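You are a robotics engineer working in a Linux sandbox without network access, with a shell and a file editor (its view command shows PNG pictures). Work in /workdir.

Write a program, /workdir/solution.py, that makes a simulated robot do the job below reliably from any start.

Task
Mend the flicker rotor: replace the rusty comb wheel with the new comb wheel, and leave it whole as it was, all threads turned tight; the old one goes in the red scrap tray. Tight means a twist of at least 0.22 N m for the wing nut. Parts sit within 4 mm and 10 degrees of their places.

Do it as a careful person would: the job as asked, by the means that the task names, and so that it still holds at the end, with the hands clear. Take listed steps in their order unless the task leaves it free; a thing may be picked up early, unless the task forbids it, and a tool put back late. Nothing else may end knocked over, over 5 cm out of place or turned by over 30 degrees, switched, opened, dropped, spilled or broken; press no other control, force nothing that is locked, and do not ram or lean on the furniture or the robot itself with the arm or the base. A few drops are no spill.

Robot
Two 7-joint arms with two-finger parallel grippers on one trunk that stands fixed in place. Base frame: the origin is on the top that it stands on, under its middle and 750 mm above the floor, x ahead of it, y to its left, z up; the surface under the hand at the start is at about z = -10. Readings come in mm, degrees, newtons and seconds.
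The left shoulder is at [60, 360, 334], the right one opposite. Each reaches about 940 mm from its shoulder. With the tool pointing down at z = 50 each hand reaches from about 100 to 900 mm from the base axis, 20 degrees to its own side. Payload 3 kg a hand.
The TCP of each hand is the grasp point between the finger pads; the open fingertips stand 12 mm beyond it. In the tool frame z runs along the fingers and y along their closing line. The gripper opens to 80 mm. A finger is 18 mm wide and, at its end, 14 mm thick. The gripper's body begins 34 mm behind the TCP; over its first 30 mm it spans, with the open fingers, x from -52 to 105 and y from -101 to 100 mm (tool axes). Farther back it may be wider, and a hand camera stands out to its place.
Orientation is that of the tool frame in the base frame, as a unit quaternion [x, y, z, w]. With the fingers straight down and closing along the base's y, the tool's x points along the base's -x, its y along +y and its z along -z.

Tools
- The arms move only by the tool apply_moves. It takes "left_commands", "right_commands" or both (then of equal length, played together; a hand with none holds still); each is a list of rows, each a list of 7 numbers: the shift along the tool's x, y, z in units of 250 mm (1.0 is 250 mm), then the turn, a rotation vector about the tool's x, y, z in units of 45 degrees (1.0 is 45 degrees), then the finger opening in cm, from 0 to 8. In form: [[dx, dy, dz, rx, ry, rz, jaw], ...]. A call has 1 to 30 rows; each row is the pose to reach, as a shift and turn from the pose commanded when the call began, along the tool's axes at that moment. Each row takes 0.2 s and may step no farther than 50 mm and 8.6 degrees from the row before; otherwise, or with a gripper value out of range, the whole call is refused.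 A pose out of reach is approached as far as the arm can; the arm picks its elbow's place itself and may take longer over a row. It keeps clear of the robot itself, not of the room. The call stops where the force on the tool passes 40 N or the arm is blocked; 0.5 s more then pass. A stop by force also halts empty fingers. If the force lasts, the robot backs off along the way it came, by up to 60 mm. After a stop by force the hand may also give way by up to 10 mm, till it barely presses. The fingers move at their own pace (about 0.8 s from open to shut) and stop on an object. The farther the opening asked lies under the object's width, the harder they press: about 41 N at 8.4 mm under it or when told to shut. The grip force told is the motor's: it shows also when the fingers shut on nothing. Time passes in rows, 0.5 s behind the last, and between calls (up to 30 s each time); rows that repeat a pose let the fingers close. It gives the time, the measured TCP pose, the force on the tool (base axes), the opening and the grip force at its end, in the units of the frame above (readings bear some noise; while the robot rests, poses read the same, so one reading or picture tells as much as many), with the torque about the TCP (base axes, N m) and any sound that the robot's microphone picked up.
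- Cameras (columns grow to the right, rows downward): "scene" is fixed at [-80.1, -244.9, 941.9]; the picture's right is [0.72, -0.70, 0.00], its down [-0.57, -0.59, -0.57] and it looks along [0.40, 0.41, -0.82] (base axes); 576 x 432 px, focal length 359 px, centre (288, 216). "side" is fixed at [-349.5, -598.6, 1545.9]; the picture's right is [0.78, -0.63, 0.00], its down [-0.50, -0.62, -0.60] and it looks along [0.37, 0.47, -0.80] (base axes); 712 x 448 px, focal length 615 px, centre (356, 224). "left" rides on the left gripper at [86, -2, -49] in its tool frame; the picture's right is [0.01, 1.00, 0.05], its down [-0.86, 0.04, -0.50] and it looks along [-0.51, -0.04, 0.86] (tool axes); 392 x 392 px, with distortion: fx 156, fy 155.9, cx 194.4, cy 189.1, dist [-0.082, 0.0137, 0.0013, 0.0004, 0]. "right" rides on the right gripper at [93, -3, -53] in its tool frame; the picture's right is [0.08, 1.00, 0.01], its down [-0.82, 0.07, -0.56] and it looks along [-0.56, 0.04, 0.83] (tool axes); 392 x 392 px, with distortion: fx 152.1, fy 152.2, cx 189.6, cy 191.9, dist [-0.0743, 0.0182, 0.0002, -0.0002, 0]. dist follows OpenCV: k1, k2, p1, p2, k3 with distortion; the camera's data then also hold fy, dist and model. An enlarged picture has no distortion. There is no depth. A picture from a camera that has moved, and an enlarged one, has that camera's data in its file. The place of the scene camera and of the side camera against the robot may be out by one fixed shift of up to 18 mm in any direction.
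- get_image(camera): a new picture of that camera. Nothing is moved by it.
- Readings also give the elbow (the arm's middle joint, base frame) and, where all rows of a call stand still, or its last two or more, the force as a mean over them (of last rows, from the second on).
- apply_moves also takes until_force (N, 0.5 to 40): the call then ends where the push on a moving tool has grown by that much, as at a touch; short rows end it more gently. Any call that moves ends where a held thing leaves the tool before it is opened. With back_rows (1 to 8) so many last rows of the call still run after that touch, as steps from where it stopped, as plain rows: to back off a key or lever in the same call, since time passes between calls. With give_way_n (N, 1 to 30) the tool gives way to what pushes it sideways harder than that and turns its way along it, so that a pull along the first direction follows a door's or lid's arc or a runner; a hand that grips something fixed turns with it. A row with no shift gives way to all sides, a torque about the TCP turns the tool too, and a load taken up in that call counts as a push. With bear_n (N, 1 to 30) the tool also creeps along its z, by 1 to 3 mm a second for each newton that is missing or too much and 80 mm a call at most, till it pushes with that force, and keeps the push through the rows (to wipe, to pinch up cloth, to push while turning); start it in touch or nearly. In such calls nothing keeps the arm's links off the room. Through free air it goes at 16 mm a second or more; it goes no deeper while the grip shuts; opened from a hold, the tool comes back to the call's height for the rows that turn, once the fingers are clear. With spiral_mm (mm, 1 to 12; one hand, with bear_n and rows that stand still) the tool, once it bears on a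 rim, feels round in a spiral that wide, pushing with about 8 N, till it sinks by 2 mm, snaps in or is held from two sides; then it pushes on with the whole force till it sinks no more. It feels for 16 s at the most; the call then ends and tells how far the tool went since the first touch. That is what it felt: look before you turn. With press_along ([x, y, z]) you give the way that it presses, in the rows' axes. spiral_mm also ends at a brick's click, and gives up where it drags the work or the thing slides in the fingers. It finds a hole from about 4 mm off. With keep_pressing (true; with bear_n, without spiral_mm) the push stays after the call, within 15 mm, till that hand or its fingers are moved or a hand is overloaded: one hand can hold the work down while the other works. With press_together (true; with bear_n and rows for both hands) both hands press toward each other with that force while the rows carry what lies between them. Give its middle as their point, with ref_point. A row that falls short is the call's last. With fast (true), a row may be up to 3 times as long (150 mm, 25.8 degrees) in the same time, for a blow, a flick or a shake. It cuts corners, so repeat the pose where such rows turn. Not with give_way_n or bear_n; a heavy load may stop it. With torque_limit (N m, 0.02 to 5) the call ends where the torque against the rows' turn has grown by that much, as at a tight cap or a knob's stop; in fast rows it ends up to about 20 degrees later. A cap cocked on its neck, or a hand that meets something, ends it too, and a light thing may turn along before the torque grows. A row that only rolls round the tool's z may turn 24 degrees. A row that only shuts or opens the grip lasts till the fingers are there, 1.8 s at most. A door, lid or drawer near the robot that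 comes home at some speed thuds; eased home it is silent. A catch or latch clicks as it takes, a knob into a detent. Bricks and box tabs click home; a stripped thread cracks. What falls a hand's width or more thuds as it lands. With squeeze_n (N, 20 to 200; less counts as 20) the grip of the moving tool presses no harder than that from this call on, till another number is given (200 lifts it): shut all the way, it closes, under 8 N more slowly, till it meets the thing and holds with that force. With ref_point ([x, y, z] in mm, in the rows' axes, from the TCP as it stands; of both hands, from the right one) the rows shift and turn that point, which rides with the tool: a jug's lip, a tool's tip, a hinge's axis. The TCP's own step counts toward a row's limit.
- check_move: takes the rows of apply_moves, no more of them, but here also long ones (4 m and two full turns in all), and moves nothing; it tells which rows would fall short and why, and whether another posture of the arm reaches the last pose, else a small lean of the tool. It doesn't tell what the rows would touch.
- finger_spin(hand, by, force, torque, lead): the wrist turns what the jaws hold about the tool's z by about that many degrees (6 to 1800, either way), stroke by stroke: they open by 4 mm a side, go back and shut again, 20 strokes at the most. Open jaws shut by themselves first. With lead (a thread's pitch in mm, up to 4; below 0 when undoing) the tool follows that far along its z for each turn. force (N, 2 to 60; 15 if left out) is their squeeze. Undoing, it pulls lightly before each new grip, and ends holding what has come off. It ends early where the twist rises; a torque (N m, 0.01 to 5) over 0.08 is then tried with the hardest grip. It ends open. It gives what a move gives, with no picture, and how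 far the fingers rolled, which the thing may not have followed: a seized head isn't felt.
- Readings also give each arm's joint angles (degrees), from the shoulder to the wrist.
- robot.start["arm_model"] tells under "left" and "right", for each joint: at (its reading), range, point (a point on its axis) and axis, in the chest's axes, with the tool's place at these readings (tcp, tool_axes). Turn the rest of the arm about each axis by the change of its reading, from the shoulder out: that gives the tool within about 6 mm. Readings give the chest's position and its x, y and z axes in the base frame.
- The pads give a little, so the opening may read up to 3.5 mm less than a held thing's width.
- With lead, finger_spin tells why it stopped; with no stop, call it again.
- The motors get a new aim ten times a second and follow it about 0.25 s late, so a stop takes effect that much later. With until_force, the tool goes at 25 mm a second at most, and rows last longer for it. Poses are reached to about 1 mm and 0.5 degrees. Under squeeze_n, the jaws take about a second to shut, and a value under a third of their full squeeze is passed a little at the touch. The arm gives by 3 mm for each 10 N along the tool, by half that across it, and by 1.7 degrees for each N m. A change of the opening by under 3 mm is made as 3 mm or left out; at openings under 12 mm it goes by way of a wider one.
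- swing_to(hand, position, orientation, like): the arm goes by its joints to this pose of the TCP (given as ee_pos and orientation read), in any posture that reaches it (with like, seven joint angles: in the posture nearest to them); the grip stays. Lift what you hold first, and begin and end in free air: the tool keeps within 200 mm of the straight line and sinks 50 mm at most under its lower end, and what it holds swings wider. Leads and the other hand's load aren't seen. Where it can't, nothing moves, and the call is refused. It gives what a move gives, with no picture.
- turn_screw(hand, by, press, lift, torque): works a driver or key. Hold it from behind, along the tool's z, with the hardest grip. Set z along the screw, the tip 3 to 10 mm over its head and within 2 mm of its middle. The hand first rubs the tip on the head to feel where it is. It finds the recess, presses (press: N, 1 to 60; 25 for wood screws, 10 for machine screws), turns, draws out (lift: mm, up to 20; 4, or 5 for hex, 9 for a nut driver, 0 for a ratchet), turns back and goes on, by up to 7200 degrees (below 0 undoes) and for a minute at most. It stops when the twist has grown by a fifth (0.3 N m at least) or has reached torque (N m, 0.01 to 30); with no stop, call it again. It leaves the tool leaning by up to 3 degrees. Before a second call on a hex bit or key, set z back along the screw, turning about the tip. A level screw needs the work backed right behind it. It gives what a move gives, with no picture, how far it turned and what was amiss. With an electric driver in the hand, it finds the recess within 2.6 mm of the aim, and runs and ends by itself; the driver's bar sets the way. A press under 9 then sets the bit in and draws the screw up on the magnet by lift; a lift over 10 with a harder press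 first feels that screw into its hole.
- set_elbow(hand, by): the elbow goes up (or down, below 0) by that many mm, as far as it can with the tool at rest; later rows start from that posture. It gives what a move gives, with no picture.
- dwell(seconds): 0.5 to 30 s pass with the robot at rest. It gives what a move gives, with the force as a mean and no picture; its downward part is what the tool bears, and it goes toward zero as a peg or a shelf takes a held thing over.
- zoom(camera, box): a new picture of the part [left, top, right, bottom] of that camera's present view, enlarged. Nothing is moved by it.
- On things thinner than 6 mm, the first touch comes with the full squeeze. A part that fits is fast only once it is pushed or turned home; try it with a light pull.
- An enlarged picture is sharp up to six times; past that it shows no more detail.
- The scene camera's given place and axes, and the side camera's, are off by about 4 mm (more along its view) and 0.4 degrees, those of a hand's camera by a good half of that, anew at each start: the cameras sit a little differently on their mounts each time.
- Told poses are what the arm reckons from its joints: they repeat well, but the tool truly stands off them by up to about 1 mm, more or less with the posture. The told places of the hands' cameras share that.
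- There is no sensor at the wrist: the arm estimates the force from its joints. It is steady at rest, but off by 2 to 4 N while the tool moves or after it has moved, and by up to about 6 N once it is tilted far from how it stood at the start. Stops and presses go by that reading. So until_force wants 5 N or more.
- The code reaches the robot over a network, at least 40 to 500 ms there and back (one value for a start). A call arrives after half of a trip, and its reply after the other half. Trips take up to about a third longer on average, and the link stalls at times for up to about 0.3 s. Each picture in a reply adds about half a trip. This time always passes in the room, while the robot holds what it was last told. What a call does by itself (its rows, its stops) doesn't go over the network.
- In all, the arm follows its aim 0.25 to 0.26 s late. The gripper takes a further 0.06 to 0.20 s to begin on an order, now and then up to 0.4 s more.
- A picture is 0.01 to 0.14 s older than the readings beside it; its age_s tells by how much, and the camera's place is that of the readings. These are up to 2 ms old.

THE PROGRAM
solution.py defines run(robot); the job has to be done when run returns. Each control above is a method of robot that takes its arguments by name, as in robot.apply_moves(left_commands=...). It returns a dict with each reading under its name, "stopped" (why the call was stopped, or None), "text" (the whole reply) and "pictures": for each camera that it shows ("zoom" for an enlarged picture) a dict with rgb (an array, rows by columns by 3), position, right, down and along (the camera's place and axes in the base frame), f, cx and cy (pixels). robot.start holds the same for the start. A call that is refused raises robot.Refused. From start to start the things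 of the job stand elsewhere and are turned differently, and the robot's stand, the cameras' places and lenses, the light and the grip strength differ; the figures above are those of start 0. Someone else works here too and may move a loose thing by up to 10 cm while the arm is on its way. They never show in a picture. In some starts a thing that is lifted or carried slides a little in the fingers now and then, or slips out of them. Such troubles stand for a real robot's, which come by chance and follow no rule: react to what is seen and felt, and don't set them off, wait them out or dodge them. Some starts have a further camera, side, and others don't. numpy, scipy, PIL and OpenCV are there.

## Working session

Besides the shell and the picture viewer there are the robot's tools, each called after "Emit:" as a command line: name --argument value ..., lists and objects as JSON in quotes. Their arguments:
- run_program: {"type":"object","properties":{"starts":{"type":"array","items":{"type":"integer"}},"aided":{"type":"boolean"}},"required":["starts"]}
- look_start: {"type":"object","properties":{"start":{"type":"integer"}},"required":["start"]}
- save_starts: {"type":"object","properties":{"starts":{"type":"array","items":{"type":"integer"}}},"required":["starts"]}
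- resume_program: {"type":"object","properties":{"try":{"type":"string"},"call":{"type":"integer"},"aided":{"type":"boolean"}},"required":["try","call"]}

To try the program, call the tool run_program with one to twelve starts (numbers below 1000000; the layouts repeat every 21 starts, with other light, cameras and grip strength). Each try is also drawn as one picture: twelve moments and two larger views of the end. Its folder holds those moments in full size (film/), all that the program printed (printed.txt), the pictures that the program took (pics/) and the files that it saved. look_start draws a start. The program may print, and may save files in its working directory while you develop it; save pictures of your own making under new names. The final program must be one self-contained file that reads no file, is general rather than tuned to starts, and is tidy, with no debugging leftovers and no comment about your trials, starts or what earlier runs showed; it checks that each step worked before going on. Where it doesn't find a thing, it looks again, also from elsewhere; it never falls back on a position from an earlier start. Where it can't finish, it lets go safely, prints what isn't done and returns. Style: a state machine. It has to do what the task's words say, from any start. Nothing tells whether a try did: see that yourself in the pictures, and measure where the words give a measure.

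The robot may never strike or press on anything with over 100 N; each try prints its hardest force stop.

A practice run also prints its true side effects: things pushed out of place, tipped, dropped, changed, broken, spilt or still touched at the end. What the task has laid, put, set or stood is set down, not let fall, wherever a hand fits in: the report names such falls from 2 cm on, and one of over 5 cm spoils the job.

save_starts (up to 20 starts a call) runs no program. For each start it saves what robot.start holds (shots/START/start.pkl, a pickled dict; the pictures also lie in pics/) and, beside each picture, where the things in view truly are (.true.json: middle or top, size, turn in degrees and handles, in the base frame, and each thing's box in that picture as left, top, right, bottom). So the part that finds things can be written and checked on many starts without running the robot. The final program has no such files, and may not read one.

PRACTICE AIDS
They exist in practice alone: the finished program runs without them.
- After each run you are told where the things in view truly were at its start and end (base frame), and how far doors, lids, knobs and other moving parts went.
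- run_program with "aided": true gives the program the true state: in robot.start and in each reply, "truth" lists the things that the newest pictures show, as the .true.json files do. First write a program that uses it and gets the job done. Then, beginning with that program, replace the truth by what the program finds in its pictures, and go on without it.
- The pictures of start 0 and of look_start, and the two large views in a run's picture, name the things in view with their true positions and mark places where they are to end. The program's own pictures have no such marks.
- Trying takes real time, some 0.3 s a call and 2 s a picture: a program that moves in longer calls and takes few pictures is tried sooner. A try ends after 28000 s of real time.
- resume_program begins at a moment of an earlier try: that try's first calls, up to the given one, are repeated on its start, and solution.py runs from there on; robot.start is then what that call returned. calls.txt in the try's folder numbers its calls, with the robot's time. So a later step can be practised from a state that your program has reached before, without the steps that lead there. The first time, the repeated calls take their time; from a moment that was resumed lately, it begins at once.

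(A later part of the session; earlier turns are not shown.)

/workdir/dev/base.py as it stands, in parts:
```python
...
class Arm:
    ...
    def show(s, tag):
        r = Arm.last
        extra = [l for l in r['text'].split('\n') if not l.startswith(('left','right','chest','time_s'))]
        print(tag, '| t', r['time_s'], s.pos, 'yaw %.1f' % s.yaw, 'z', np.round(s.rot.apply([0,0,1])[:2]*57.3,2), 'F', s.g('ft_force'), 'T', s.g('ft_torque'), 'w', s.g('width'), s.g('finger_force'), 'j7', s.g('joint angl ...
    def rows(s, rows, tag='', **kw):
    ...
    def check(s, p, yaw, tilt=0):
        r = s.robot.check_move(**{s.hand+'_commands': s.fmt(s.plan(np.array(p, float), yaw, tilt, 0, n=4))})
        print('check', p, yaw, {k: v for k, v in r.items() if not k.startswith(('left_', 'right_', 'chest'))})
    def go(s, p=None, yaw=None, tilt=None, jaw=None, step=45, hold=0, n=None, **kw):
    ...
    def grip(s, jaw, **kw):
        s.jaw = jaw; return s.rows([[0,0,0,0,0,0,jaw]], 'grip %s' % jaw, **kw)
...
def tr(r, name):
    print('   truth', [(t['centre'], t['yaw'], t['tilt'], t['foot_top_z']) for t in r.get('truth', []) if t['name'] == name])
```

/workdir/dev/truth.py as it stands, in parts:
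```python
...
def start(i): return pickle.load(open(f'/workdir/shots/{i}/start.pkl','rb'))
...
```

Emit:
resume_program --try "005_start1" --call 140 --aided true

```text
start 1: the program ran to its end; ended at 402 s after 118 calls; force stops 3, the hardest at 144 N; side effects: rotor nut is still touched; picture: runs/006_start1/film.png
truly, at the start (base frame, mm): comb wheel middle [364.0, 128.0, 62.0], turned -96.0 degrees; comb wheel middle [385.0, 320.0, 5.0], turned -135.0 degrees; comb wheel middle [364.0, 128.0, 116.0], turned -96.0 degrees; end disc middle [364.0, 128.0, 127.0], turned -96.0 degrees; wing nut middle [364.0, 128.0, 140.0], turned 108.0 degrees; rusty comb wheel middle [364.0, 128.0, 89.0], turned -96.0 degrees; red scrap tray inside top [259.0, -215.0, 1.0], turned -93.0 degrees; leaflet middle [625.0, 108.0, 129.0], turned -95.0 degrees
truly, at the end (base frame, mm): comb wheel middle [364.0, 128.0, 62.0], turned -96.0 degrees; comb wheel middle [364.0, 129.0, 89.0], turned 172.0 degrees; brass spacer middle [365.0, 128.0, 103.0], turned -97.0 degrees; comb wheel middle [424.0, -321.0, 5.0], turned -96.0 degrees; end disc middle [364.0, 129.0, 126.0], turned -97.0 degrees; wing nut middle [364.0, 129.0, 197.0], turned -90.0 degrees; rusty comb wheel middle [283.0, -195.0, 9.0], turned -95.0 degrees; red scrap tray inside top [259.0, -215.0, 1.0], turned -93.0 degrees; leaflet middle [625.0, 108.0, 129.0], turned -95.0 degrees; red scrap tray middle [259.0, -215.0, 12.0], turned -93.0 degrees
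0.5, 0.1, 3.0] T [0.0, 0.12, -0.31] w 35.4 34.8 j7 -58.6  ['stops so far: 3, the hardest at 144 N']
go [366.2 129.  130. ] 84 {'until_force': 6} | t 378.4 [366.6 128.6 152.3] yaw 84.0 z [0.34 0.31] F [-0.9, 0.3, 2.1] T [-0.1, 0.15, -0.15] w 35.4 35.0 j7 -59.0 stopped in row 6 (right hand): the force on the tool changed by as much as was asked; the  ['stops so far: 3, the hardest at 144 N']
go [366.6 128.6 152.3] 84 {'bear_n': 8, 'spiral_mm': 4} | t 384.6 [363.  129.2 134.9] yaw 84.0 z [ 0.32 -0.02] F [-1.4, -1.2, 3.5] T [-0.04, 0.07, -0.03] w 35.4 34.8 j7 -59.3 stopped in row 4 (right hand): it sank and bears again, or is held from two sides; the com ['the right tool went since the first touch: [-3.5, 0.7, -17.5]', 'stops so far: 3, the hardest at 144 N']
   truth [([364.0, 129.0, 126.0], -97.0, 0, [123.0, 129.0])]
go [363.  129.2 130. ] 84 {'until_force': 8} | t 386.3 [363.1 129.3 134.9] yaw 84.0 z [0.25 0.07] F [-1.3, -0.7, 2.5] T [-0.13, -0.05, -0.22] w 35.4 34.9 j7 -59.3 stopped in row 3 (right hand): the force on the tool changed by as much as was asked; the  ['stops so far: 3, the hardest at 144 N']
   truth [([364.0, 129.0, 126.0], -97.0, 0, [123.0, 129.0])]
grip 60 | t 387.9 [363.2 129.2 134.8] yaw 84.0 z [ 0.32 -0.02] F [-1.3, -0.8, 2.0] T [-0.13, -0.07, -0.23] w 60.3 0.1 j7 -59.3  ['stops so far: 3, the hardest at 144 N']
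go [364. 128. 200.] 84  | t 389.0 [363.9 127.5 200.2] yaw 84.0 z [0.42 0.22] F [-2.1, 0.2, 2.6] T [-0.09, -0.14, -0.13] w 60.3 0.0 j7 -56.1  ['stops so far: 3, the hardest at 144 N']
go [400. -80. 200.] 174  | t 392.1 [399.9 -80.6 199.2] yaw 174.0 z [0.02 0.34] F [-1.3, -0.5, 2.7] T [0.16, 0.21, -0.06] w 60.3 0.0 j7 -151.0  ['stops so far: 3, the hardest at 144 N']
go [400. -80.  11.] 174  | t 394.9 [401.5 -79.4  10.8] yaw 173.9 z [0.36 0.21] F [-0.9, -0.1, 2.1] T [-0.18, 0.14, -0.15] w 60.3 0.1 j7 -94.2  ['stops so far: 3, the hardest at 144 N']
grip 0 | t 396.4 [401.5 -79.4  10.7] yaw 173.9 z [0.36 0.21] F [-0.8, -0.1, 2.1] T [-0.18, 0.14, -0.15] w 16.2 35.0 j7 -94.2  ['stops so far: 3, the hardest at 144 N']
go [400. -80. 200.] 174  | t 398.3 [399.5 -80.1 199.5] yaw 173.9 z [0.24 0.22] F [-0.8, -0.9, 0.6] T [0.03, 0.13, -0.26] w 16.2 35.1 j7 -149.4  ['stops so far: 3, the hardest at 144 N']
go [364. 128. 200.] 84  | t 401.4 [364. 128. 200.] yaw 84.2 z [0.26 0.23] F [-0.2, 0.3, 2.3] T [-0.1, 0.21, 0.03] w 16.2 35.0 j7 -53.1  ['stops so far: 3, the hardest at 144 N']
   truth [([364.0, 129.0, 197.0], -90.0, 1, [186.0, 208.0])]
```

```bash
cd /workdir/runs/006_start1; sed -E "s/ T \[[^]]*\]//; s/\['stops so far[^]]*\]//; s/\(right hand\): the force on the tool changed by as much as was asked; the/touch/; s/ z \[[^]]*\]//" printed.txt | awk '/^check/{print substr($0,1,60) " ... " substr($0,length($0)-600)} !/^check/{print substr($0,1,260)}' | head -100
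```

```text
check [259, -215, 30] 0 {'stopped': None, 'text': 'every row ... 0], 'yaw': -1.0, 'tilt': 0, 'foot_top_z': [-3.0, 18.0]}, {'name': 'rusty comb wheel', 'centre': [364.0, 128.0, 89.0], 'size': [96.0, 96.0, 15.0], 'yaw': -96.0, 'tilt': 0, 'foot_top_z': [82.0, 97.0]}, {'name': 'red scrap tray inside', 'top': [259.0, -215.0, 1.0], 'size': [135.0, 135.0], 'yaw': -93.0}, {'name': 'leaflet', 'centre': [625.0, 108.0, 129.0], 'size': [417.0, 191.0, 263.0], 'yaw': -95.0, 'tilt': 0, 'foot_top_z': [-3.0, 260.0]}, {'name': 'red scrap tray', 'centre': [259.0, -215.0, 12.0], 'size': [150.0, 150.0, 31.0], 'yaw': -93.0, 'tilt': 0, 'foot_top_z': [-3.0, 28.0]}], 'pictures': {}}
check [259, -215, 30] 90 {'stopped': None, 'text': 'every ro ... 0], 'yaw': -1.0, 'tilt': 0, 'foot_top_z': [-3.0, 18.0]}, {'name': 'rusty comb wheel', 'centre': [364.0, 128.0, 89.0], 'size': [96.0, 96.0, 15.0], 'yaw': -96.0, 'tilt': 0, 'foot_top_z': [82.0, 97.0]}, {'name': 'red scrap tray inside', 'top': [259.0, -215.0, 1.0], 'size': [135.0, 135.0], 'yaw': -93.0}, {'name': 'leaflet', 'centre': [625.0, 108.0, 129.0], 'size': [417.0, 191.0, 263.0], 'yaw': -95.0, 'tilt': 0, 'foot_top_z': [-3.0, 260.0]}, {'name': 'red scrap tray', 'centre': [259.0, -215.0, 12.0], 'size': [150.0, 150.0, 31.0], 'yaw': -93.0, 'tilt': 0, 'foot_top_z': [-3.0, 28.0]}], 'pictures': {}}
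check [77, 209, 15] 90 {'stopped': None, 'text': "right hand ... 0], 'yaw': -1.0, 'tilt': 0, 'foot_top_z': [-3.0, 18.0]}, {'name': 'rusty comb wheel', 'centre': [364.0, 128.0, 89.0], 'size': [96.0, 96.0, 15.0], 'yaw': -96.0, 'tilt': 0, 'foot_top_z': [82.0, 97.0]}, {'name': 'red scrap tray inside', 'top': [259.0, -215.0, 1.0], 'size': [135.0, 135.0], 'yaw': -93.0}, {'name': 'leaflet', 'centre': [625.0, 108.0, 129.0], 'size': [417.0, 191.0, 263.0], 'yaw': -95.0, 'tilt': 0, 'foot_top_z': [-3.0, 260.0]}, {'name': 'red scrap tray', 'centre': [259.0, -215.0, 12.0], 'size': [150.0, 150.0, 31.0], 'yaw': -93.0, 'tilt': 0, 'foot_top_z': [-3.0, 28.0]}], 'pictures': {}}
check [385, 320, 15] 135 {'stopped': None, 'text': 'every ro ... 0], 'yaw': -1.0, 'tilt': 0, 'foot_top_z': [-3.0, 18.0]}, {'name': 'rusty comb wheel', 'centre': [364.0, 128.0, 89.0], 'size': [96.0, 96.0, 15.0], 'yaw': -96.0, 'tilt': 0, 'foot_top_z': [82.0, 97.0]}, {'name': 'red scrap tray inside', 'top': [259.0, -215.0, 1.0], 'size': [135.0, 135.0], 'yaw': -93.0}, {'name': 'leaflet', 'centre': [625.0, 108.0, 129.0], 'size': [417.0, 191.0, 263.0], 'yaw': -95.0, 'tilt': 0, 'foot_top_z': [-3.0, 260.0]}, {'name': 'red scrap tray', 'centre': [259.0, -215.0, 12.0], 'size': [150.0, 150.0, 31.0], 'yaw': -93.0, 'tilt': 0, 'foot_top_z': [-3.0, 28.0]}], 'pictures': {}}
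check [385, 320, 15] -135 {'stopped': None, 'text': "right h ... 0], 'yaw': -1.0, 'tilt': 0, 'foot_top_z': [-3.0, 18.0]}, {'name': 'rusty comb wheel', 'centre': [364.0, 128.0, 89.0], 'size': [96.0, 96.0, 15.0], 'yaw': -96.0, 'tilt': 0, 'foot_top_z': [82.0, 97.0]}, {'name': 'red scrap tray inside', 'top': [259.0, -215.0, 1.0], 'size': [135.0, 135.0], 'yaw': -93.0}, {'name': 'leaflet', 'centre': [625.0, 108.0, 129.0], 'size': [417.0, 191.0, 263.0], 'yaw': -95.0, 'tilt': 0, 'foot_top_z': [-3.0, 260.0]}, {'name': 'red scrap tray', 'centre': [259.0, -215.0, 12.0], 'size': [150.0, 150.0, 31.0], 'yaw': -93.0, 'tilt': 0, 'foot_top_z': [-3.0, 28.0]}], 'pictures': {}}
check [900, 320, 15] 135 {'stopped': None, 'text': 'right ha ... 0], 'yaw': -1.0, 'tilt': 0, 'foot_top_z': [-3.0, 18.0]}, {'name': 'rusty comb wheel', 'centre': [364.0, 128.0, 89.0], 'size': [96.0, 96.0, 15.0], 'yaw': -96.0, 'tilt': 0, 'foot_top_z': [82.0, 97.0]}, {'name': 'red scrap tray inside', 'top': [259.0, -215.0, 1.0], 'size': [135.0, 135.0], 'yaw': -93.0}, {'name': 'leaflet', 'centre': [625.0, 108.0, 129.0], 'size': [417.0, 191.0, 263.0], 'yaw': -95.0, 'tilt': 0, 'foot_top_z': [-3.0, 260.0]}, {'name': 'red scrap tray', 'centre': [259.0, -215.0, 12.0], 'size': [150.0, 150.0, 31.0], 'yaw': -93.0, 'tilt': 0, 'foot_top_z': [-3.0, 28.0]}], 'pictures': {}}
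go [364. 128. 200.] 84  | t 195.7 [364.9 127.7 200.2] yaw 84.5 F [-0.6, 0.1, 2.7] w 59.9 0.0 j7 -27.1  
go [364. 128.  98.] 84  | t 197.3 [364.4 127.5 105.9] yaw 84.3 F [0.5, -0.4, 2.9] w 59.9 0.1 j7 -27.7 stopped in row 3 (right hand): the force on the tool passed its limit at 137 N (the readin 
grip 0 | t 199.1 [364.2 127.6 105.9] yaw 84.3 F [0.6, -0.2, 2.3] w 29.0 35.0 j7 -27.7  
go [364. 128. 200.] 84  | t 203.6 [363.8 128.1 199.8] yaw 84.3 F [0.7, 0.3, 2.8] w 29.0 34.7 j7 -26.8  
go [ 300. -190.  200.] 84  | t 206.7 [ 302.  -189.1  202.4] yaw 84.3 F [-1.4, -0.8, 1.6] w 29.0 34.7 j7 -41.1  
go [ 280. -195.   30.] 84  | t 210.7 [ 282.2 -196.2   34.9] yaw 84.3 F [-1.4, 0.4, 10.8] w 30.2 34.6 j7 -108.9  
go [ 282.2 -196.2   10. ] 84 {'until_force': 6} | t 211.8 [ 282.2 -195.5   32.9] yaw 84.3 F [-1.2, -1.3, 1.6] w 29.5 32.3 j7 -109.0 stopped in row 2 touch  
grip 50 | t 213.9 [ 281.2 -196.4   34.5] yaw 84.3 F [-1.1, -1.5, 0.7] w 50.4 0.1 j7 -108.9  
go [ 300. -190.  200.] 84  | t 215.4 [ 299.3 -189.4  201.2] yaw 84.2 F [0.7, 0.0, 1.9] w 50.4 0.2 j7 -87.2  
   truth [([283.0, -195.0, 9.0], -95.0, 0, [1.0, 16.0])]
go [385. 320. 200.] 135  | t 219.0 [382.4 321.5 197.7] yaw 135.3 F [1.1, 0.3, 1.3] w 60.5 0.1 j7 -90.5  
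go [385. 320.  14.] 135  | t 220.7 [381.4 319.8  12.1] yaw 135.3 F [-0.9, -1.6, 6.8] w 60.5 0.1 j7 -92.0  
grip 0 | t 222.0 [381.2 320.1  12.1] yaw 135.3 F [-0.9, -0.6, 6.1] w 29.6 35.1 j7 -92.0  
go [385. 320. 200.] 135  | t 223.7 [386.2 321.1 199.2] yaw 135.3 F [-0.7, -1.5, 1.1] w 29.6 35.4 j7 -90.8  
go [364. 128. 200.] 84  | t 225.8 [365.4 128.8 200.4] yaw 84.2 F [-1.4, 0.1, 2.3] w 29.6 34.5 j7 -60.5  
   truth [([364.0, 128.0, 62.0], -96.0, 0, [55.0, 70.0]), ([366.0, 128.0, 193.0], 176.0, 0, [185.0, 201.0]), ([481.0, -291.0, 5.0], -95.0, 0, [-3.0, 12.0])]
--- wheel (0, 0) 0
go [364. 128. 165.] 84  | t 227.0 [365.7 129.  165.6] yaw 84.2 F [-0.6, 0.4, 2.1] w 29.6 35.1 j7 -61.8  
go [364. 128. 115.] 84 {'until_force': 8} | t 231.4 [364.6 129.2 135.4] yaw 84.2 F [-2.1, 1.2, 2.7] w 29.6 34.8 j7 -62.9 stopped in row 18 touch 
go [364.6 129.2 165. ] 84  | t 233.3 [365.3 129.  164.3] yaw 84.2 F [0.8, 0.9, 2.1] w 29.6 35.5 j7 -61.7  
--- wheel (1, 0) 0
go [365. 128. 165.] 84  | t 234.2 [366.2 128.1 164. ] yaw 84.2 F [0.5, 0.8, 1.4] w 29.6 35.5 j7 -61.8  
go [365. 128. 115.] 84 {'until_force': 8} | t 238.1 [366.2 128.  137.4] yaw 84.2 F [0.3, 0.3, 4.4] w 29.6 34.9 j7 -62.8 stopped in row 16 touch 
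go [366.2 128.  165. ] 84  | t 240.1 [365.7 127.7 165.3] yaw 84.2 F [-0.4, -0.4, 1.9] w 29.6 34.9 j7 -61.6  
--- wheel (1.5, 0) 0
go [365.5 128.  165. ] 84  | t 240.9 [365.9 127.7 165. ] yaw 84.2 F [-0.4, -0.4, 2.0] w 29.6 35.2 j7 -61.6  
go [365.5 128.  115. ] 84 {'until_force': 8} | t 245.3 [365.1 128.3 136.4] yaw 84.3 F [-1.5, 0.7, 1.7] w 29.6 34.7 j7 -62.8 stopped in row 18 touch 
go [365.1 128.3 165. ] 84  | t 247.2 [365.1 127.8 164.4] yaw 84.3 F [0.1, -0.4, 3.0] w 29.6 35.3 j7 -61.4  
--- wheel (0, 1.5) 0
go [364.  129.5 165. ] 84  | t 248.1 [364.6 128.8 164. ] yaw 84.3 F [0.4, -0.5, 3.7] w 29.6 34.6 j7 -61.3  
go [364.  129.5 115. ] 84 {'until_force': 8} | t 253.8 [363.8 129.7 115.1] yaw 84.3 F [0.2, 3.5, 3.1] w 29.6 34.8 j7 -63.4  
go [364.  129.5 165. ] 84  | t 256.5 [364.  128.4 163.9] yaw 84.3 F [1.2, -0.3, 2.3] w 29.6 34.6 j7 -61.1  
--- wheel (2.2, 0) 0
go [366.2 128.  165. ] 84  | t 257.4 [366.1 127.3 164.7] yaw 84.3 F [0.1, -0.5, 1.8] w 29.6 35.5 j7 -61.3  
go [366.2 128.  115. ] 84 {'until_force': 8} | t 261.3 [366.3 126.9 137.6] yaw 84.3 F [-0.8, -1.4, 5.2] w 29.6 35.2 j7 -62.5 stopped in row 16 touch 
go [366.3 126.9 165. ] 84  | t 263.2 [366.3 127.1 164.4] yaw 84.3 F [-1.0, -0.6, 0.0] w 29.6 35.2 j7 -61.2  
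--- wheel (0, 0) 4
go [364. 128. 165.] 88  | t 264.1 [363.9 128.6 164.5] yaw 88.4 F [-0.1, 0.2, 1.3] w 29.6 35.4 j7 -64.6  
go [364. 128. 115.] 88 {'until_force': 8} | t 268.3 [364.3 129.8 135.3] yaw 88.2 F [-1.6, 0.2, 5.0] w 29.6 35.0 j7 -65.8 stopped in row 18 touch 
go [364.3 129.8 165. ] 88  | t 270.2 [363.8 128.5 165.3] yaw 88.2 F [-0.8, -0.1, 2.8] w 29.6 34.8 j7 -64.5  
--- wheel (0, 0) 8
go [364. 128. 165.] 92  | t 271.1 [363.1 126.8 164.5] yaw 92.3 F [-2.5, -1.2, 3.5] w 29.6 35.1 j7 -68.3  
go [364. 128. 115.] 92 {'until_force': 8} | t 275.2 [364.  127.1 137.6] yaw 92.3 F [0.2, 0.6, 3.7] w 29.6 35.0 j7 -69.4 stopped in row 17 touch 
go [364.  127.1 165. ] 92  | t 277.1 [363.5 126.6 164.3] yaw 92.3 F [-0.4, -1.1, 0.2] w 29.6 34.7 j7 -68.1  
spiral
go [366.2 129.  165. ] 84  | t 278.0 [366.4 128.8 164.9] yaw 84.4 F [0.0, -0.5, 0.8] w 29.6 34.7 j7 -60.8  
go [366.2 129.  115. ] 84 {'until_force': 8} | t 282.1 [365.3 129.2 136.3] yaw 84.5 F [-3.0, -1.1, 4.3] w 29.6 34.7 j7 -62.1 stopped in row 17 touch 
go [365.3 129.2 136.3] 84 {'bear_n': 8, 'spiral_mm': 4} | t 286.9 [363.7 129.7 106.1] yaw 83.8 F [-0.7, 0.3, 3.1] w 29.6 35.3 j7 -63.0 stopped in row 4 (right hand): it sank and bears again, or is held from two sides; the com ['the right tool went since the fi
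go [363.7 129.7  92. ] 84 {'until_force': 8} | t 288.2 [363.8 129.9 106.1] yaw 83.8 F [-0.7, 0.1, 2.6] w 29.6 34.6 j7 -62.9 stopped in row 3 touch  
   truth [([364.0, 128.0, 62.0], -96.0, 0, [55.0, 70.0]), ([364.0, 128.0, 99.0], 176.0, 1, [91.0, 107.0]), ([481.0, -291.0, 5.0], -95.0, 0, [-3.0, 12.0])]
grip 60 | t 289.9 [363.8 129.9 106.1] yaw 83.8 F [-0.6, 0.0, 2.4] w 59.7 0.0 j7 -62.9  
go [364. 128. 200.] 84  | t 291.2 [362.8 126.4 199.9] yaw 83.8 F [-0.2, 1.0, 2.7] w 59.7 0.0 j7 -58.5  
go [330. -50. 200.] 90  | t 292.9 [328.2 -50.5 197.9] yaw 90.0 F [-1.6, -0.5, 2.9] w 59.7 0.0 j7 -77.2  
go [330. -50.  11.] 90  | t 294.6 [330.1 -49.2   9.8] yaw 90.0 F [1.2, 0.2, 0.7] w 59.7 0.1 j7 -95.6  
grip 0 | t 296.4 [331.  -50.5  10.1] yaw 89.8 F [-2.5, -0.5, 8.3] w 26.9 34.8 j7 -96.3  
go [330. -50. 200.] 90  | t 298.1 [328.2 -51.2 197.8] yaw 89.8 F [2.5, 0.3, 1.8] w 26.9 35.1 j7 -76.1  
go [364. 128. 200.] 84  | t 299.8 [362.8 126.8 199. ] yaw 84.1 F [-0.2, -1.6, 2.0] w 26.9 34.7 j7 -57.5  
go [364. 128. 165.] 84  | t 300.7 [363.1 127.5 164.7] yaw 83.5 F [-0.3, -0.8, 1.3] w 26.9 35.3 j7 -58.7  
go [364. 128. 105.] 84 {'until_force': 8} | t 307.5 [364.6 127.6 110.1] yaw 83.7 F [-0.6, -1.2, 2.8] w 27.0 35.1 j7 -61.5 stopped in row 30 touch 
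   truth [([364.0, 128.0, 76.0], -96.0, 0, [70.0, 82.0]), ([365.0, 128.0, 103.0], -97.0, 0, [97.0, 109.0])]
grip 60 | t 309.1 [364.6 127.6 110. ] yaw 83.7 F [-0.5, -1.0, 2.2] w 60.1 0.0 j7 -61.5  
go [364. 128. 200.] 84  | t 310.2 [361.2 127.4 199.7] yaw 83.7 F [-1.2, -0.3, 2.5] w 60.1 0.2 j7 -56.7  
go [ 481. -291.  200.] 90  | t 313.7 [ 478.4 -290.5  198.2] yaw 89.6 F [-1.0, -0.6, 1.8] w 60.1 0.0 j7 -105.3  
go [ 481. -291.   14.] 90  | t 315.8 [ 480.7 -289.9   24.7] yaw 90.0 F [-2.9, -0.1, 8.5] w 60.2 0.5 j7 -126.5 stopped in row 5 (right hand): the force on the tool passed its limit at 144 N (the readin 
grip 0 | t 317.5 [ 480.8 -289.9   25.9] yaw 90.0 F [-1.0, -1.0, 2.7] w 0.0 26.2 j7 -126.8  
go [ 481. -291.  200.] 90  | t 319.1 [ 478.7 -291.2  201. ] yaw 90.0 F [-1.8, -0.5, 1.6] w 0.0 26.0 j7 -106.6  
go [364. 128. 200.] 84  | t 322.6 [361.9 126.9 202.5] yaw 84.0 F [-0.5, -0.8, 2.8] w 0.0 26.1 j7 -57.4  
go [364. 128. 165.] 84  | t 323.4 [362.5 126.5 167.5] yaw 84.0 F [-1.7, 0.3, 2.4] w 0.0 26.5 j7 -59.0  
go [364. 128. 115.] 84 {'until_force': 8} | t 326.1 [362.2 126.5 152.5] yaw 84.0 F [-1.8, -0.1, 3.0] w 0.0 26.3 j7 -59.8 stopped in row 10 touch 
   truth [([364.0, 128.0, 62.0], -96.0, 0, [55.0, 70.0]), ([364.0, 129.0, 89.0], 172.0, 0, [82.0, 97.0]), ([424.0, -321.0, 5.0], -96.0, 0, [-3.0, 12.0])]
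grip 60 | t 328.7 [362.2 126.5 151.4] yaw 84.0 F [-0.4, -0.8, 2.8] w 59.5 0.0 j7 -59.8  
go [364. 128. 200.] 84  | t 329.8 [363.1 127.7 198.6] yaw 84.0 F [-1.6, -0.3, 2.0] w 59.5 0.0 j7 -57.3  
go [ 401. -170.  200.] 90  | t 332.1 [ 400.9 -170.2  198. ] yaw 90.0 F [-1.9, 0.5, 2.4] w 59.5 0.1 j7 -92.8  
go [ 401. -170.   10.] 90  | t 333.8 [ 402.3 -169.3    9.6] yaw 90.2 F [-4.0, -2.0, 5.4] w 59.9 1.3 j7 -115.5  
grip 0 | t 335.0 [ 402.8 -169.1    9.4] yaw 90.2 F [-1.1, -0.2, 2.8] w 35.4 34.8 j7 -115.4 stopped in row 1 (right hand): the force on the tool passed its limit at 40 N (the reading 
go [ 401. -170.  200.] 90  | t 336.7 [ 402.  -170.3  199.4] yaw 90.2 F [-1.3, -2.0, 2.1] w 35.4 35.1 j7 -92.5  
go [364. 128. 200.] 84  | t 338.8 [364.6 127.9 200.2] yaw 84.0 F [-0.4, -1.7, 1.9] w 35.4 34.7 j7 -56.7  
   truth [([364.0, 128.0, 190.0], -97.0, 0, [187.0, 193.0])]
--- disc (0, 0)
go [364. 128. 160.] 84  | t 340.0 [365.  127.8 160.7] yaw 84.0 F [-1.5, -0.7, 2.8] w 35.4 35.1 j7 -58.8  
go [364. 128. 130.] 84 {'until_force': 6} | t 343.0 [364.3 128.3 141.9] yaw 84.0 F [-0.5, -1.0, 2.5] w 35.4 35.1 j7 -59.6 stopped in row 11 touch 
   truth [([365.0, 128.0, 132.0], -97.0, 0, [129.0, 136.0])]
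go [364.3 128.3 160. ] 84  | t 344.8 [364.1 128.3 160. ] yaw 84.0 F [-0.4, -1.2, 3.4] w 35.4 35.1 j7 -58.7  
--- disc (1, 0)
go [365. 128. 160.] 84  | t 345.7 [365.6 127.8 159.7] yaw 84.0 F [0.1, -0.9, 2.7] w 35.4 34.8 j7 -58.8  
go [365. 128. 130.] 84 {'until_force': 6} | t 347.7 [365.4 128.1 152.4] yaw 84.0 F [-1.4, -2.1, 4.1] w 35.4 34.9 j7 -59.1 stopped in row 6 touch  
   truth [([366.0, 128.0, 143.0], -97.0, 0, [140.0, 146.0])]
go [365.4 128.1 160. ] 84  | t 349.1 [365.5 127.9 160.4] yaw 84.0 F [-1.5, 0.7, 2.7] w 35.4 34.7 j7 -58.8  
--- disc (-1, 0)
go [363. 128. 160.] 84  | t 350.0 [363.  127.7 160. ] yaw 84.0 F [-1.6, 0.2, 2.8] w 35.4 34.8 j7 -58.6  
go [363. 128. 130.] 84 {'until_force': 6} | t 353.7 [363.3 128.4 134.9] yaw 84.0 F [0.1, -1.2, 3.5] w 35.4 35.4 j7 -59.9 stopped in row 15 touch 
   truth [([364.0, 128.0, 126.0], -97.0, 0, [123.0, 129.0])]
go [363.3 128.4 160. ] 84  | t 356.0 [362.9 128.2 160.1] yaw 84.1 F [-0.1, -0.8, 1.5] w 35.4 35.6 j7 -58.5  
--- disc (0, 1)
```

```bash
cd /workdir; tail -2 runs/006_start1/calls.txt; grep ^check runs/006_start1/printed.txt | sed -E "s/'truth'.*//" | cut -c1-700
sed -i "s/if not k.startswith(('left_', 'right_', 'chest'))/if not k.startswith(('left_', 'right_', 'chest', 'truth'))/; s/(r\['stopped'\] or '')\[:90\]/(r['stopped'] or '').split(';')[0][8:]/; s/'chest','time_s'/'chest','time_s','stops so'/" dev/base.py
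cat dev/base.py > solution.py; cat >> solution.py <<'E'
def run(robot):
    c = np.array([364., 128.])
    A = Arm(robot, 'right')
    def T(n): tr(robot.get_image(camera='right'), n)
    A.go([*c, 165], 200); A.cp = A.pos; A.go([*c, 160], 200); T('wing nut')
    A.go([*c, 140], step=1.5, until_force=6); T('wing nut')
    A.go(hold=3, bear_n=6, spiral_mm=3); T('wing nut')
    for k in range(14):
        if k < 2: r = A.go(yaw=20, bear_n=5, torque_limit=0.45)
        else: r = A.go(A.cp-[0,0,0.62], yaw=20, torque_limit=0.45)
        T('wing nut')
        if r['stopped']: break
        if k < 2:
            p = A.cp.copy(); A.go(p+[0,0,5], step=1.5, until_force=6); T('wing nut'); A.go(p, step=1.5, until_force=6)
        A.grip(56); A.go([*c, A.cp[2]], yaw=200); A.grip(0)
    Arm.last = robot.dwell(seconds=1); A.show('dwell')
    A.grip(56); T('wing nut'); A.go([*c, 220]); T('wing nut')
E
```

```text
257 401.4 s apply_moves
258 401.6 s get_image
check [259, -215, 30] 0 {'stopped': None, 'text': 'every row is in reach', 'every row is in reach': '', 
check [259, -215, 30] 90 {'stopped': None, 'text': 'every row is in reach', 'every row is in reach': '', 
check [77, 209, 15] 90 {'stopped': None, 'text': "right hand would fall short: row 4 (row 4: the arm would meet the robot's body; short by 12.0 mm and 3.0 degrees; no clear posture reaches the last pose from here; it does with the tool turned by [11.0, 11.0, 0.0] degrees about the base axes)", 'right hand would fall short': "row 4 (row 4: the arm would meet the robot's body; short by 12.0 mm and 3.0 degrees; no clear posture reaches the last pose from here; it does with the tool turned by [11.0, 11.0, 0.0] degrees about the base axes)", 
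check [385, 320, 15] 135 {'stopped': None, 'text': 'every row is in reach', 'every row is in reach': '', 
check [385, 320, 15] -135 {'stopped': None, 'text': "right hand would fall short: row 3, 4 (row 3: the arm would meet the robot's body; short by 31.0 mm and 15.0 degrees; another posture of the arm reaches the last pose)", 'right hand would fall short': "row 3, 4 (row 3: the arm would meet the robot's body; short by 31.0 mm and 15.0 degrees; another posture of the arm reaches the last pose)", 
check [900, 320, 15] 135 {'stopped': None, 'text': 'right hand would fall short: row 2, 3, 4 (row 2: the arm is stretched; short by 13.0 mm and 3.0 degrees; no clear posture reaches the last pose from here)', 'right hand would fall short': 'row 2, 3, 4 (row 2: the arm is stretched; short by 13.0 mm and 3.0 degrees; no clear posture reaches the last pose from here)', 
```

Emit:
resume_program --try "006_start1" --call 257 --aided true

```text
start 1: the program ran to its end; ended at 583 s after 88 calls; force stops 3, the hardest at 137 N; side effects: none; picture: runs/007_start1/film.png
truly, at the start (base frame, mm): comb wheel middle [364.0, 128.0, 62.0], turned -96.0 degrees; comb wheel middle [385.0, 320.0, 5.0], turned -135.0 degrees; comb wheel middle [364.0, 128.0, 116.0], turned -96.0 degrees; end disc middle [364.0, 128.0, 127.0], turned -96.0 degrees; wing nut middle [364.0, 128.0, 140.0], turned 108.0 degrees; rusty comb wheel middle [364.0, 128.0, 89.0], turned -96.0 degrees; red scrap tray inside top [259.0, -215.0, 1.0], turned -93.0 degrees; leaflet middle [625.0, 108.0, 129.0], turned -95.0 degrees
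truly, at the end (base frame, mm): comb wheel middle [364.0, 128.0, 62.0], turned -96.0 degrees; comb wheel middle [364.0, 128.0, 89.0], turned 178.0 degrees; brass spacer middle [365.0, 128.0, 103.0], turned -84.0 degrees; comb wheel middle [425.0, -324.0, 5.0], turned -109.0 degrees; end disc middle [396.0, -170.0, 0.0], turned -90.0 degrees; wing nut middle [400.0, -80.0, 8.0], turned -1.0 degrees; rusty comb wheel middle [282.0, -195.0, 9.0], turned -95.0 degrees; red scrap tray inside top [258.0, -215.0, 1.0], turned -93.0 degrees; leaflet middle [625.0, 108.0, 129.0], turned -95.0 degrees; red scrap tray middle [258.0, -215.0, 12.0], turned -93.0 degrees
0 | t 550.6 [364.  128.8 146.3] yaw -159.5 z [ 0.44 -0.5 ] F [-1.4, 0.8, 2.7] T [0.17, -0.01, -0.11] w 7.2 35.4 j7 -162.1  
go [364.  128.  146.2] 20 {'torque_limit': 0.45} | t 554.1 [362.8 128.2 146.4] yaw 20.6 z [-0.01 -0.58] F [-5.3, -2.4, 6.0] T [0.17, 0.43, -0.11] w 7.2 35.5 j7 1.5  
   truth [([400.0, -80.0, 8.0], -1.0, 0, [-3.0, 18.0])]
grip 56 | t 556.3 [363.  128.2 146.4] yaw 20.6 z [ 0.08 -0.45] F [-0.5, -1.8, 3.2] T [0.02, 0.2, -0.2] w 56.2 0.1 j7 1.5  
go [364.  128.  146.2] 200  | t 558.9 [364.  127.7 145. ] yaw -159.6 z [ 0.3  -0.99] F [-0.1, 0.6, 0.5] T [-0.19, 0.23, -0.31] w 56.2 0.1 j7 -161.9  
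grip 0 | t 560.4 [363.6 128.8 145.4] yaw -159.4 z [ 0.37 -0.75] F [-0.4, 2.5, 1.2] T [0.04, 0.11, -0.27] w 7.2 35.0 j7 -162.0  
go [364.  128.  145.6] 20 {'torque_limit': 0.45} | t 563.5 [362.5 128.4 145.6] yaw 20.4 z [ 0.01 -0.7 ] F [-5.4, -1.3, 5.1] T [0.27, 0.29, -0.14] w 7.2 34.7 j7 1.8  
   truth [([400.0, -80.0, 8.0], -1.0, 0, [-3.0, 18.0])]
grip 56 | t 565.5 [362.8 128.3 145.7] yaw 20.3 z [-0.1  -0.72] F [-0.7, -0.8, 2.6] T [0.11, 0.08, -0.24] w 56.3 0.1 j7 1.9  
go [364.  128.  145.6] 200  | t 567.8 [364.7 127.6 145.2] yaw -159.2 z [ 0.55 -0.48] F [-1.3, -1.2, 2.5] T [0.03, -0.04, -0.12] w 56.3 0.1 j7 -162.5  
grip 0 | t 569.1 [364.1 128.9 144.4] yaw -159.5 z [ 0.57 -0.6 ] F [-1.7, 2.5, 2.1] T [0.12, 0.09, -0.05] w 7.2 34.8 j7 -162.1  
go [364. 128. 145.] 20 {'torque_limit': 0.45} | t 571.4 [363.  128.4 144.8] yaw 20.5 z [-0.01 -0.58] F [-4.3, 0.6, 4.4] T [0.12, 0.46, -0.08] w 7.2 34.8 j7 1.5  
   truth [([400.0, -80.0, 8.0], -1.0, 0, [-3.0, 18.0])]
grip 56 | t 573.6 [363.1 128.4 144.8] yaw 20.4 z [ 0.08 -0.45] F [0.0, -0.4, 2.0] T [-0.01, 0.18, -0.22] w 55.8 0.1 j7 1.6  
go [364. 128. 145.] 200  | t 575.9 [364.7 127.  145. ] yaw -159.4 z [ 0.37 -0.75] F [0.4, -0.6, 2.1] T [0.0, 0.21, -0.22] w 55.8 0.1 j7 -162.2  
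grip 0 | t 577.4 [364.  128.7 144.3] yaw -159.4 z [ 0.46 -0.61] F [0.4, 3.1, 2.3] T [0.07, 0.2, -0.22] w 7.2 35.0 j7 -162.3  
dwell | t 579.1 [364.  128.7 144.3] yaw -159.4 z [ 0.46 -0.61] F [0.4, 3.1, 2.2] T [0.05, 0.22, -0.23] w 7.2 34.5 j7 -162.3  
grip 56 | t 580.9 [364.1 128.6 144.2] yaw -159.4 z [ 0.46 -0.61] F [0.6, -1.5, 2.2] T [0.05, 0.19, -0.24] w 55.8 0.0 j7 -162.4  
   truth [([400.0, -80.0, 8.0], -1.0, 0, [-3.0, 18.0])]
go [364. 128. 220.] 200  | t 582.3 [363.7 128.9 220.1] yaw -159.4 z [ 0.44 -0.5 ] F [-1.1, -1.1, 2.4] T [0.1, 0.04, -0.28] w 55.8 0.2 j7 -156.8  
   truth [([400.0, -80.0, 8.0], -1.0, 0, [-3.0, 18.0])]
```

Emit:
save_starts --starts '[21,22,23,24,25,26,27,28,29,30,31,32,33,34,35,36,37,38,39,40]'

```text
shots/21: start.pkl, pics/000_scene.true.json, pics/000_right.true.json, pics/000_left.true.json, pics/000_side.true.json
shots/22: start.pkl, pics/000_scene.true.json, pics/000_right.true.json, pics/000_left.true.json, pics/000_side.true.json
shots/23: start.pkl, pics/000_scene.true.json, pics/000_right.true.json, pics/000_left.true.json, pics/000_side.true.json
shots/24: start.pkl, pics/000_scene.true.json, pics/000_right.true.json, pics/000_left.true.json, pics/000_side.true.json
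shots/25: start.pkl, pics/000_scene.true.json, pics/000_right.true.json, pics/000_left.true.json, pics/000_side.true.json
shots/26: start.pkl, pics/000_scene.true.json, pics/000_right.true.json, pics/000_left.true.json, pics/000_side.true.json
shots/27: start.pkl, pics/000_scene.true.json, pics/000_right.true.json, pics/000_left.true.json, pics/000_side.true.json
shots/28: start.pkl, pics/000_scene.true.json, pics/000_right.true.json, pics/000_left.true.json, pics/000_side.true.json
shots/29: start.pkl, pics/000_scene.true.json, pics/000_right.true.json, pics/000_left.true.json, pics/000_side.true.json
shots/30: start.pkl, pics/000_scene.true.json, pics/000_right.true.json, pics/000_left.true.json, pics/000_side.true.json
shots/31: start.pkl, pics/000_scene.true.json, pics/000_right.true.json, pics/000_left.true.json, pics/000_side.true.json
shots/32: start.pkl, pics/000_scene.true.json, pics/000_right.true.json, pics/000_left.true.json, pics/000_side.true.json
shots/33: start.pkl, pics/000_scene.true.json, pics/000_right.true.json, pics/000_left.true.json, pics/000_side.true.json
shots/34: start.pkl, pics/000_scene.true.json, pics/000_right.true.json, pics/000_left.true.json, pics/000_side.true.json
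shots/35: start.pkl, pics/000_scene.true.json, pics/000_right.true.json, pics/000_left.true.json, pics/000_side.true.json
shots/36: start.pkl, pics/000_scene.true.json, pics/000_right.true.json, pics/000_left.true.json, pics/000_side.true.json
shots/37: start.pkl, pics/000_scene.true.json, pics/000_right.true.json, pics/000_left.true.json, pics/000_side.true.json
shots/38: start.pkl, pics/000_scene.true.json, pics/000_right.true.json, pics/000_left.true.json, pics/000_side.true.json
shots/39: start.pkl, pics/000_scene.true.json, pics/000_right.true.json, pics/000_left.true.json, pics/000_side.true.json
shots/40: start.pkl, pics/000_scene.true.json, pics/000_right.true.json, pics/000_left.true.json, pics/000_side.true.json
```

```bash
cd /workdir; python3 dev/truth.py $(seq 21 40)
cat dev/base.py > solution.py; cat >> solution.py <<'E'
def run(robot):
    nut = [t for t in robot.start['truth'] if t['name'] == 'wing nut'][0]; c = np.array(nut['centre'][:2]); z = nut['foot_top_z'][0]+14
    L = Arm(robot, 'left'); L.go([400, 560, 430]); A = Arm(robot, 'right')
    def T(n='wing nut'): tr(robot.get_image(camera='right'), n)
    yaw = (nut['yaw']+50) % 180 - 50
    A.go([*c, 330], yaw); A.go([*c, z+30], jaw=56); A.go([*c, z], step=4, until_force=10)
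    for k in range(20):
        A.grip(0); z += .62; A.go([*c, z], yaw+180)
        if k > 4:
            r = A.go([*c, z+8], step=2, until_force=8)
            if not r['stopped']: break
        A.grip(56); A.go([*c, z], yaw)
    print('strokes', k+1); T()
    A.go([*c, z+30], 200); T()
    for off in [(0,0),(1,0),(-1,0),(0,1.5)]:
        A.go([*(c+off), z+12]); A.go([*(c+off), z-5], step=1.5, until_force=6); T(); A.go([*A.cp[:2], z+12], step=3, until_force=8)
    A.go([*(c+[2,1]), z+12]); A.go([*A.cp[:2], z-5], step=1.5, until_force=6); T()
    A.go(hold=3, bear_n=6, spiral_mm=3); T()
    for k in range(14):
        if k < 2: r = A.go(yaw=20, bear_n=5, torque_limit=0.45)
        else: r = A.go(A.cp-[0,0,0.62], yaw=20, torque_limit=0.45)
        T()
        if r['stopped']: break
        if k < 2:
            p = A.cp.copy(); r = A.go(p+[0,0,5], step=1.5, until_force=6); T()
            if not r['stopped']: A.go(p-[0,0,3], step=1.5, until_force=6)
        A.grip(56); A.go([*c, A.cp[2]], yaw=200); A.grip(0)
    Arm.last = robot.dwell(seconds=1); A.show('dwell')
    A.grip(56); T(); A.grip(0); A.go(yaw=A.cy-20, n=20, torque_limit=0.45); T()
    A.grip(56); T(); A.go([*c, 220]); T()
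E
```

```text
21 True tz -10.0 D 96.0 rusty [299, 188, 82] yaw -87.0 new [331, 344, -2] tray [197, -105, -5] leaf [553, 273, 117] -83.0 case [571, 692, 98] []
22 True tz -3.0 D 96.0 rusty [364, 128, 89] yaw -96.0 new [385, 320, 5] tray [259, -215, 1] leaf [625, 107, 129] -95.0 case None []
23 True tz -5.0 D 98.0 rusty [315, 137, 88] yaw -84.0 new [217, 222, 2] tray [402, -202, -2] leaf [538, 188, 117] -87.0 case None []
24 True tz -10.0 D 95.0 rusty [227, 55, 81] yaw -95.0 new [186, 197, -2] tray [294, -257, -6] leaf [527, 88, 126] -95.0 case [526, 518, 89] []
25 True tz -1.0 D 99.0 rusty [354, 39, 95] yaw -98.0 new [189, 219, 7] tray [218, -228, 3] leaf [538, 45, 127] -92.0 case [706, 492, 107] []
26 True tz -8.0 D 98.0 rusty [335, -36, 86] yaw -95.0 new [221, 105, 0] tray [245, -247, -4] leaf [571, -41, 133] -82.0 case None []
27 True tz -8.0 D 99.0 rusty [316, -33, 86] yaw -76.0 new [243, 166, -1] tray [336, -367, -4] leaf [579, 7, 114] -89.0 case None []
28 True tz -2.0 D 99.0 rusty [233, 149, 93] yaw -81.0 new [77, 209, 5] tray [208, -135, 1] leaf [448, 189, 136] -92.0 case [396, 681, 108] []
29 True tz -10.0 D 93.0 rusty [341, 170, 80] yaw -95.0 new [224, 179, -2] tray [311, -169, -6] leaf [547, 186, 130] -101.0 case None []
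30 True tz -10.0 D 93.0 rusty [306, 44, 80] yaw -102.0 new [342, 294, -2] tray [191, -149, -5] leaf [574, 91, 114] -111.0 case [673, 452, 97] []
31 True tz -3.0 D 93.0 rusty [315, -46, 86] yaw -92.0 new [336, 236, 5] tray [270, -299, 1] leaf [547, -145, 129] -94.0 case [625, 495, 100] []
32 True tz -2.0 D 97.0 rusty [298, 179, 91] yaw -87.0 new [312, 292, 6] tray [259, -202, 2] leaf [541, 162, 131] -88.0 case None []
33 True tz -8.0 D 96.0 rusty [305, 127, 84] yaw -80.0 new [227, 234, 0] tray [488, -221, -4] leaf [582, 169, 129] -81.0 case None []
34 True tz -3.0 D 93.0 rusty [295, 120, 86] yaw -86.0 new [346, 226, 4] tray [271, -226, 1] leaf [574, 127, 133] -88.0 case [520, 695, 108] []
35 True tz -6.0 D 96.0 rusty [360, 110, 86] yaw -96.0 new [219, 144, 2] tray [251, -186, -2] leaf [636, 80, 117] -105.0 case None []
36 True tz -10.0 D 99.0 rusty [274, -15, 85] yaw -101.0 new [255, 259, -2] tray [190, -218, -6] leaf [529, 59, 120] -109.0 case [638, 472, 99] []
37 True tz -3.0 D 99.0 rusty [281, 82, 92] yaw -93.0 new [359, 341, 5] tray [340, -173, 1] leaf [560, 22, 140] -94.0 case None []
38 True tz -7.0 D 93.0 rusty [239, 99, 82] yaw -85.0 new [334, 104, 0] tray [216, -128, -3] leaf [530, 134, 118] -90.0 case None []
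39 True tz -8.0 D 97.0 rusty [309, 103, 85] yaw -88.0 new [261, 204, 0] tray [183, -133, -4] leaf [550, 195, 122] -72.0 case [560, 616, 99] []
40 True tz -5.0 D 100.0 rusty [341, 55, 91] yaw -82.0 new [300, 203, 3] tray [262, -192, -1] leaf [598, 98, 120] -78.0 case [504, 621, 105] []
```

Emit:
run_program --starts '[2]' --aided true

```text
start 2: the program ran to its end; ended at 252 s after 142 calls; force stops 0; side effects: none; picture: runs/009_start2/film.png
truly, at the start (base frame, mm): comb wheel middle [315.0, 137.0, 61.0], turned -84.0 degrees; comb wheel middle [217.0, 222.0, 2.0], turned 147.0 degrees; brass spacer middle [315.0, 137.0, 102.0], turned -84.0 degrees; comb wheel middle [315.0, 137.0, 116.0], turned -84.0 degrees; end disc middle [315.0, 137.0, 126.0], turned -84.0 degrees; wing nut middle [315.0, 137.0, 140.0], turned -84.0 degrees; rusty comb wheel middle [315.0, 137.0, 88.0], turned -84.0 degrees; red scrap tray inside top [402.0, -202.0, -2.0], turned -118.0 degrees; leaflet middle [538.0, 188.0, 117.0], turned -87.0 degrees; red scrap tray middle [402.0, -202.0, 9.0], turned -118.0 degrees; flicker case middle [519.0, 658.0, 98.0], turned -28.0 degrees
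truly, at the end (base frame, mm): comb wheel middle [315.0, 136.0, 61.0], turned -85.0 degrees; comb wheel middle [217.0, 222.0, 2.0], turned 147.0 degrees; brass spacer middle [315.0, 136.0, 102.0], turned -85.0 degrees; comb wheel middle [315.0, 136.0, 116.0], turned -85.0 degrees; end disc middle [315.0, 136.0, 126.0], turned -85.0 degrees; wing nut middle [315.0, 137.0, 140.0], turned 15.0 degrees; rusty comb wheel middle [315.0, 136.0, 88.0], turned -85.0 degrees; red scrap tray inside top [402.0, -202.0, -2.0], turned -118.0 degrees; leaflet middle [538.0, 188.0, 117.0], turned -87.0 degrees; flicker case middle [519.0, 658.0, 98.0], turned -28.0 degrees; red scrap tray middle [402.0, -202.0, 9.0], turned -118.0 degrees
, -138.0, 0, [130.0, 152.0])]
grip 56 | t 226.8 [314.2 137.2 143.3] yaw 20.1 z [ 0.25 -0.07] F [-1.3, -1.2, -0.4] T [0.16, -0.12, -0.12] w 55.8 0.1 j7 48.7  
go [315.  137.  143.4] 200  | t 229.1 [314.4 137.3 143.7] yaw -159.3 z [ 0.38 -0.16] F [0.0, -0.3, 0.6] T [0.04, -0.09, -0.17] w 55.8 0.0 j7 -118.0  
grip 0 | t 230.4 [314.8 136.4 143.4] yaw -159.7 z [ 0.29 -0.3 ] F [-2.0, -3.9, 1.3] T [0.17, -0.29, -0.13] w 15.8 30.5 j7 -117.7  
go [315.  137.  142.7] 20 {'torque_limit': 0.45} | t 233.1 [315.4 136.9 142.7] yaw 20.0 z [ 0.4  -0.28] F [2.8, -3.0, -1.3] T [0.18, -0.11, -0.05] w 15.8 30.9 j7 49.3  
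   truth [([315.0, 137.0, 140.0], 45.0, 0, [129.0, 151.0])]
grip 56 | t 235.2 [315.4 136.8 142.7] yaw 19.9 z [ 0.4  -0.28] F [-1.4, -2.2, -1.3] T [0.18, -0.1, -0.07] w 55.8 0.1 j7 49.3  
go [315.  137.  142.7] 200  | t 237.5 [314.5 137.5 143.3] yaw -159.5 z [ 0.49 -0.14] F [-0.9, -2.0, -1.9] T [0.24, -0.15, -0.14] w 55.8 0.0 j7 -117.4  
grip 0 | t 239.0 [315.  136.5 143.1] yaw -160.0 z [ 0.38 -0.17] F [0.1, -3.0, -1.0] T [0.07, -0.07, -0.12] w 15.8 30.8 j7 -117.1  
go [315.  137.  142.1] 20 {'torque_limit': 0.45} | t 240.3 [314.4 136.7 142.8] yaw 167.4 z [ 0.09 -0.24] F [-3.1, -1.7, -0.5] T [0.15, -0.24, 0.33] w 16.0 30.0 j7 -87.7 in row 3 (right hand): the torque grew by the amount asked 
   truth [([315.0, 137.0, 140.0], 15.0, 0, [129.0, 151.0])]
dwell | t 242.3 [314.5 136.7 142.8] yaw 166.8 z [ 0.07 -0.35] F [-3.7, -1.1, -1.7] T [0.1, -0.19, 0.15] w 16.0 30.6 j7 -87.3  
grip 56 | t 243.7 [315.3 136.9 142.6] yaw 166.3 z [-0.04 -0.34] F [0.0, -2.3, -0.1] T [0.21, -0.11, -0.09] w 56.0 0.0 j7 -86.9  
   truth [([315.0, 137.0, 140.0], 15.0, 0, [129.0, 151.0])]
grip 0 | t 245.3 [315.2 136.8 142.6] yaw 166.3 z [-0.05 -0.46] F [-0.2, -3.0, -0.8] T [0.19, -0.09, -0.11] w 16.0 31.2 j7 -86.9  
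go [315.  137.  142.7] 147 {'torque_limit': 0.45} | t 248.4 [315.1 136.8 142.6] yaw 160.7 z [-0.04 -0.23] F [-1.0, -0.8, 0.0] T [0.21, -0.15, -0.11] w 16.6 31.2 j7 -81.8 in row 8 (right hand): the torque grew by the amount asked 
   truth [([315.0, 137.0, 140.0], 15.0, 0, [129.0, 151.0])]
grip 56 | t 250.0 [315.1 136.8 142.5] yaw 160.7 z [-0.04 -0.23] F [-1.0, -0.5, -0.2] T [0.22, -0.15, -0.09] w 55.6 0.1 j7 -81.9  
   truth [([315.0, 137.0, 140.0], 15.0, 0, [129.0, 151.0])]
go [315. 137. 220.] 161  | t 251.5 [314.9 137.  220.1] yaw 160.7 z [-0.02 -0.11] F [-0.4, -2.9, -1.3] T [0.31, -0.06, -0.24] w 55.6 0.1 j7 -88.4  
   truth [([315.0, 137.0, 140.0], 15.0, 0, [129.0, 151.0])]
```

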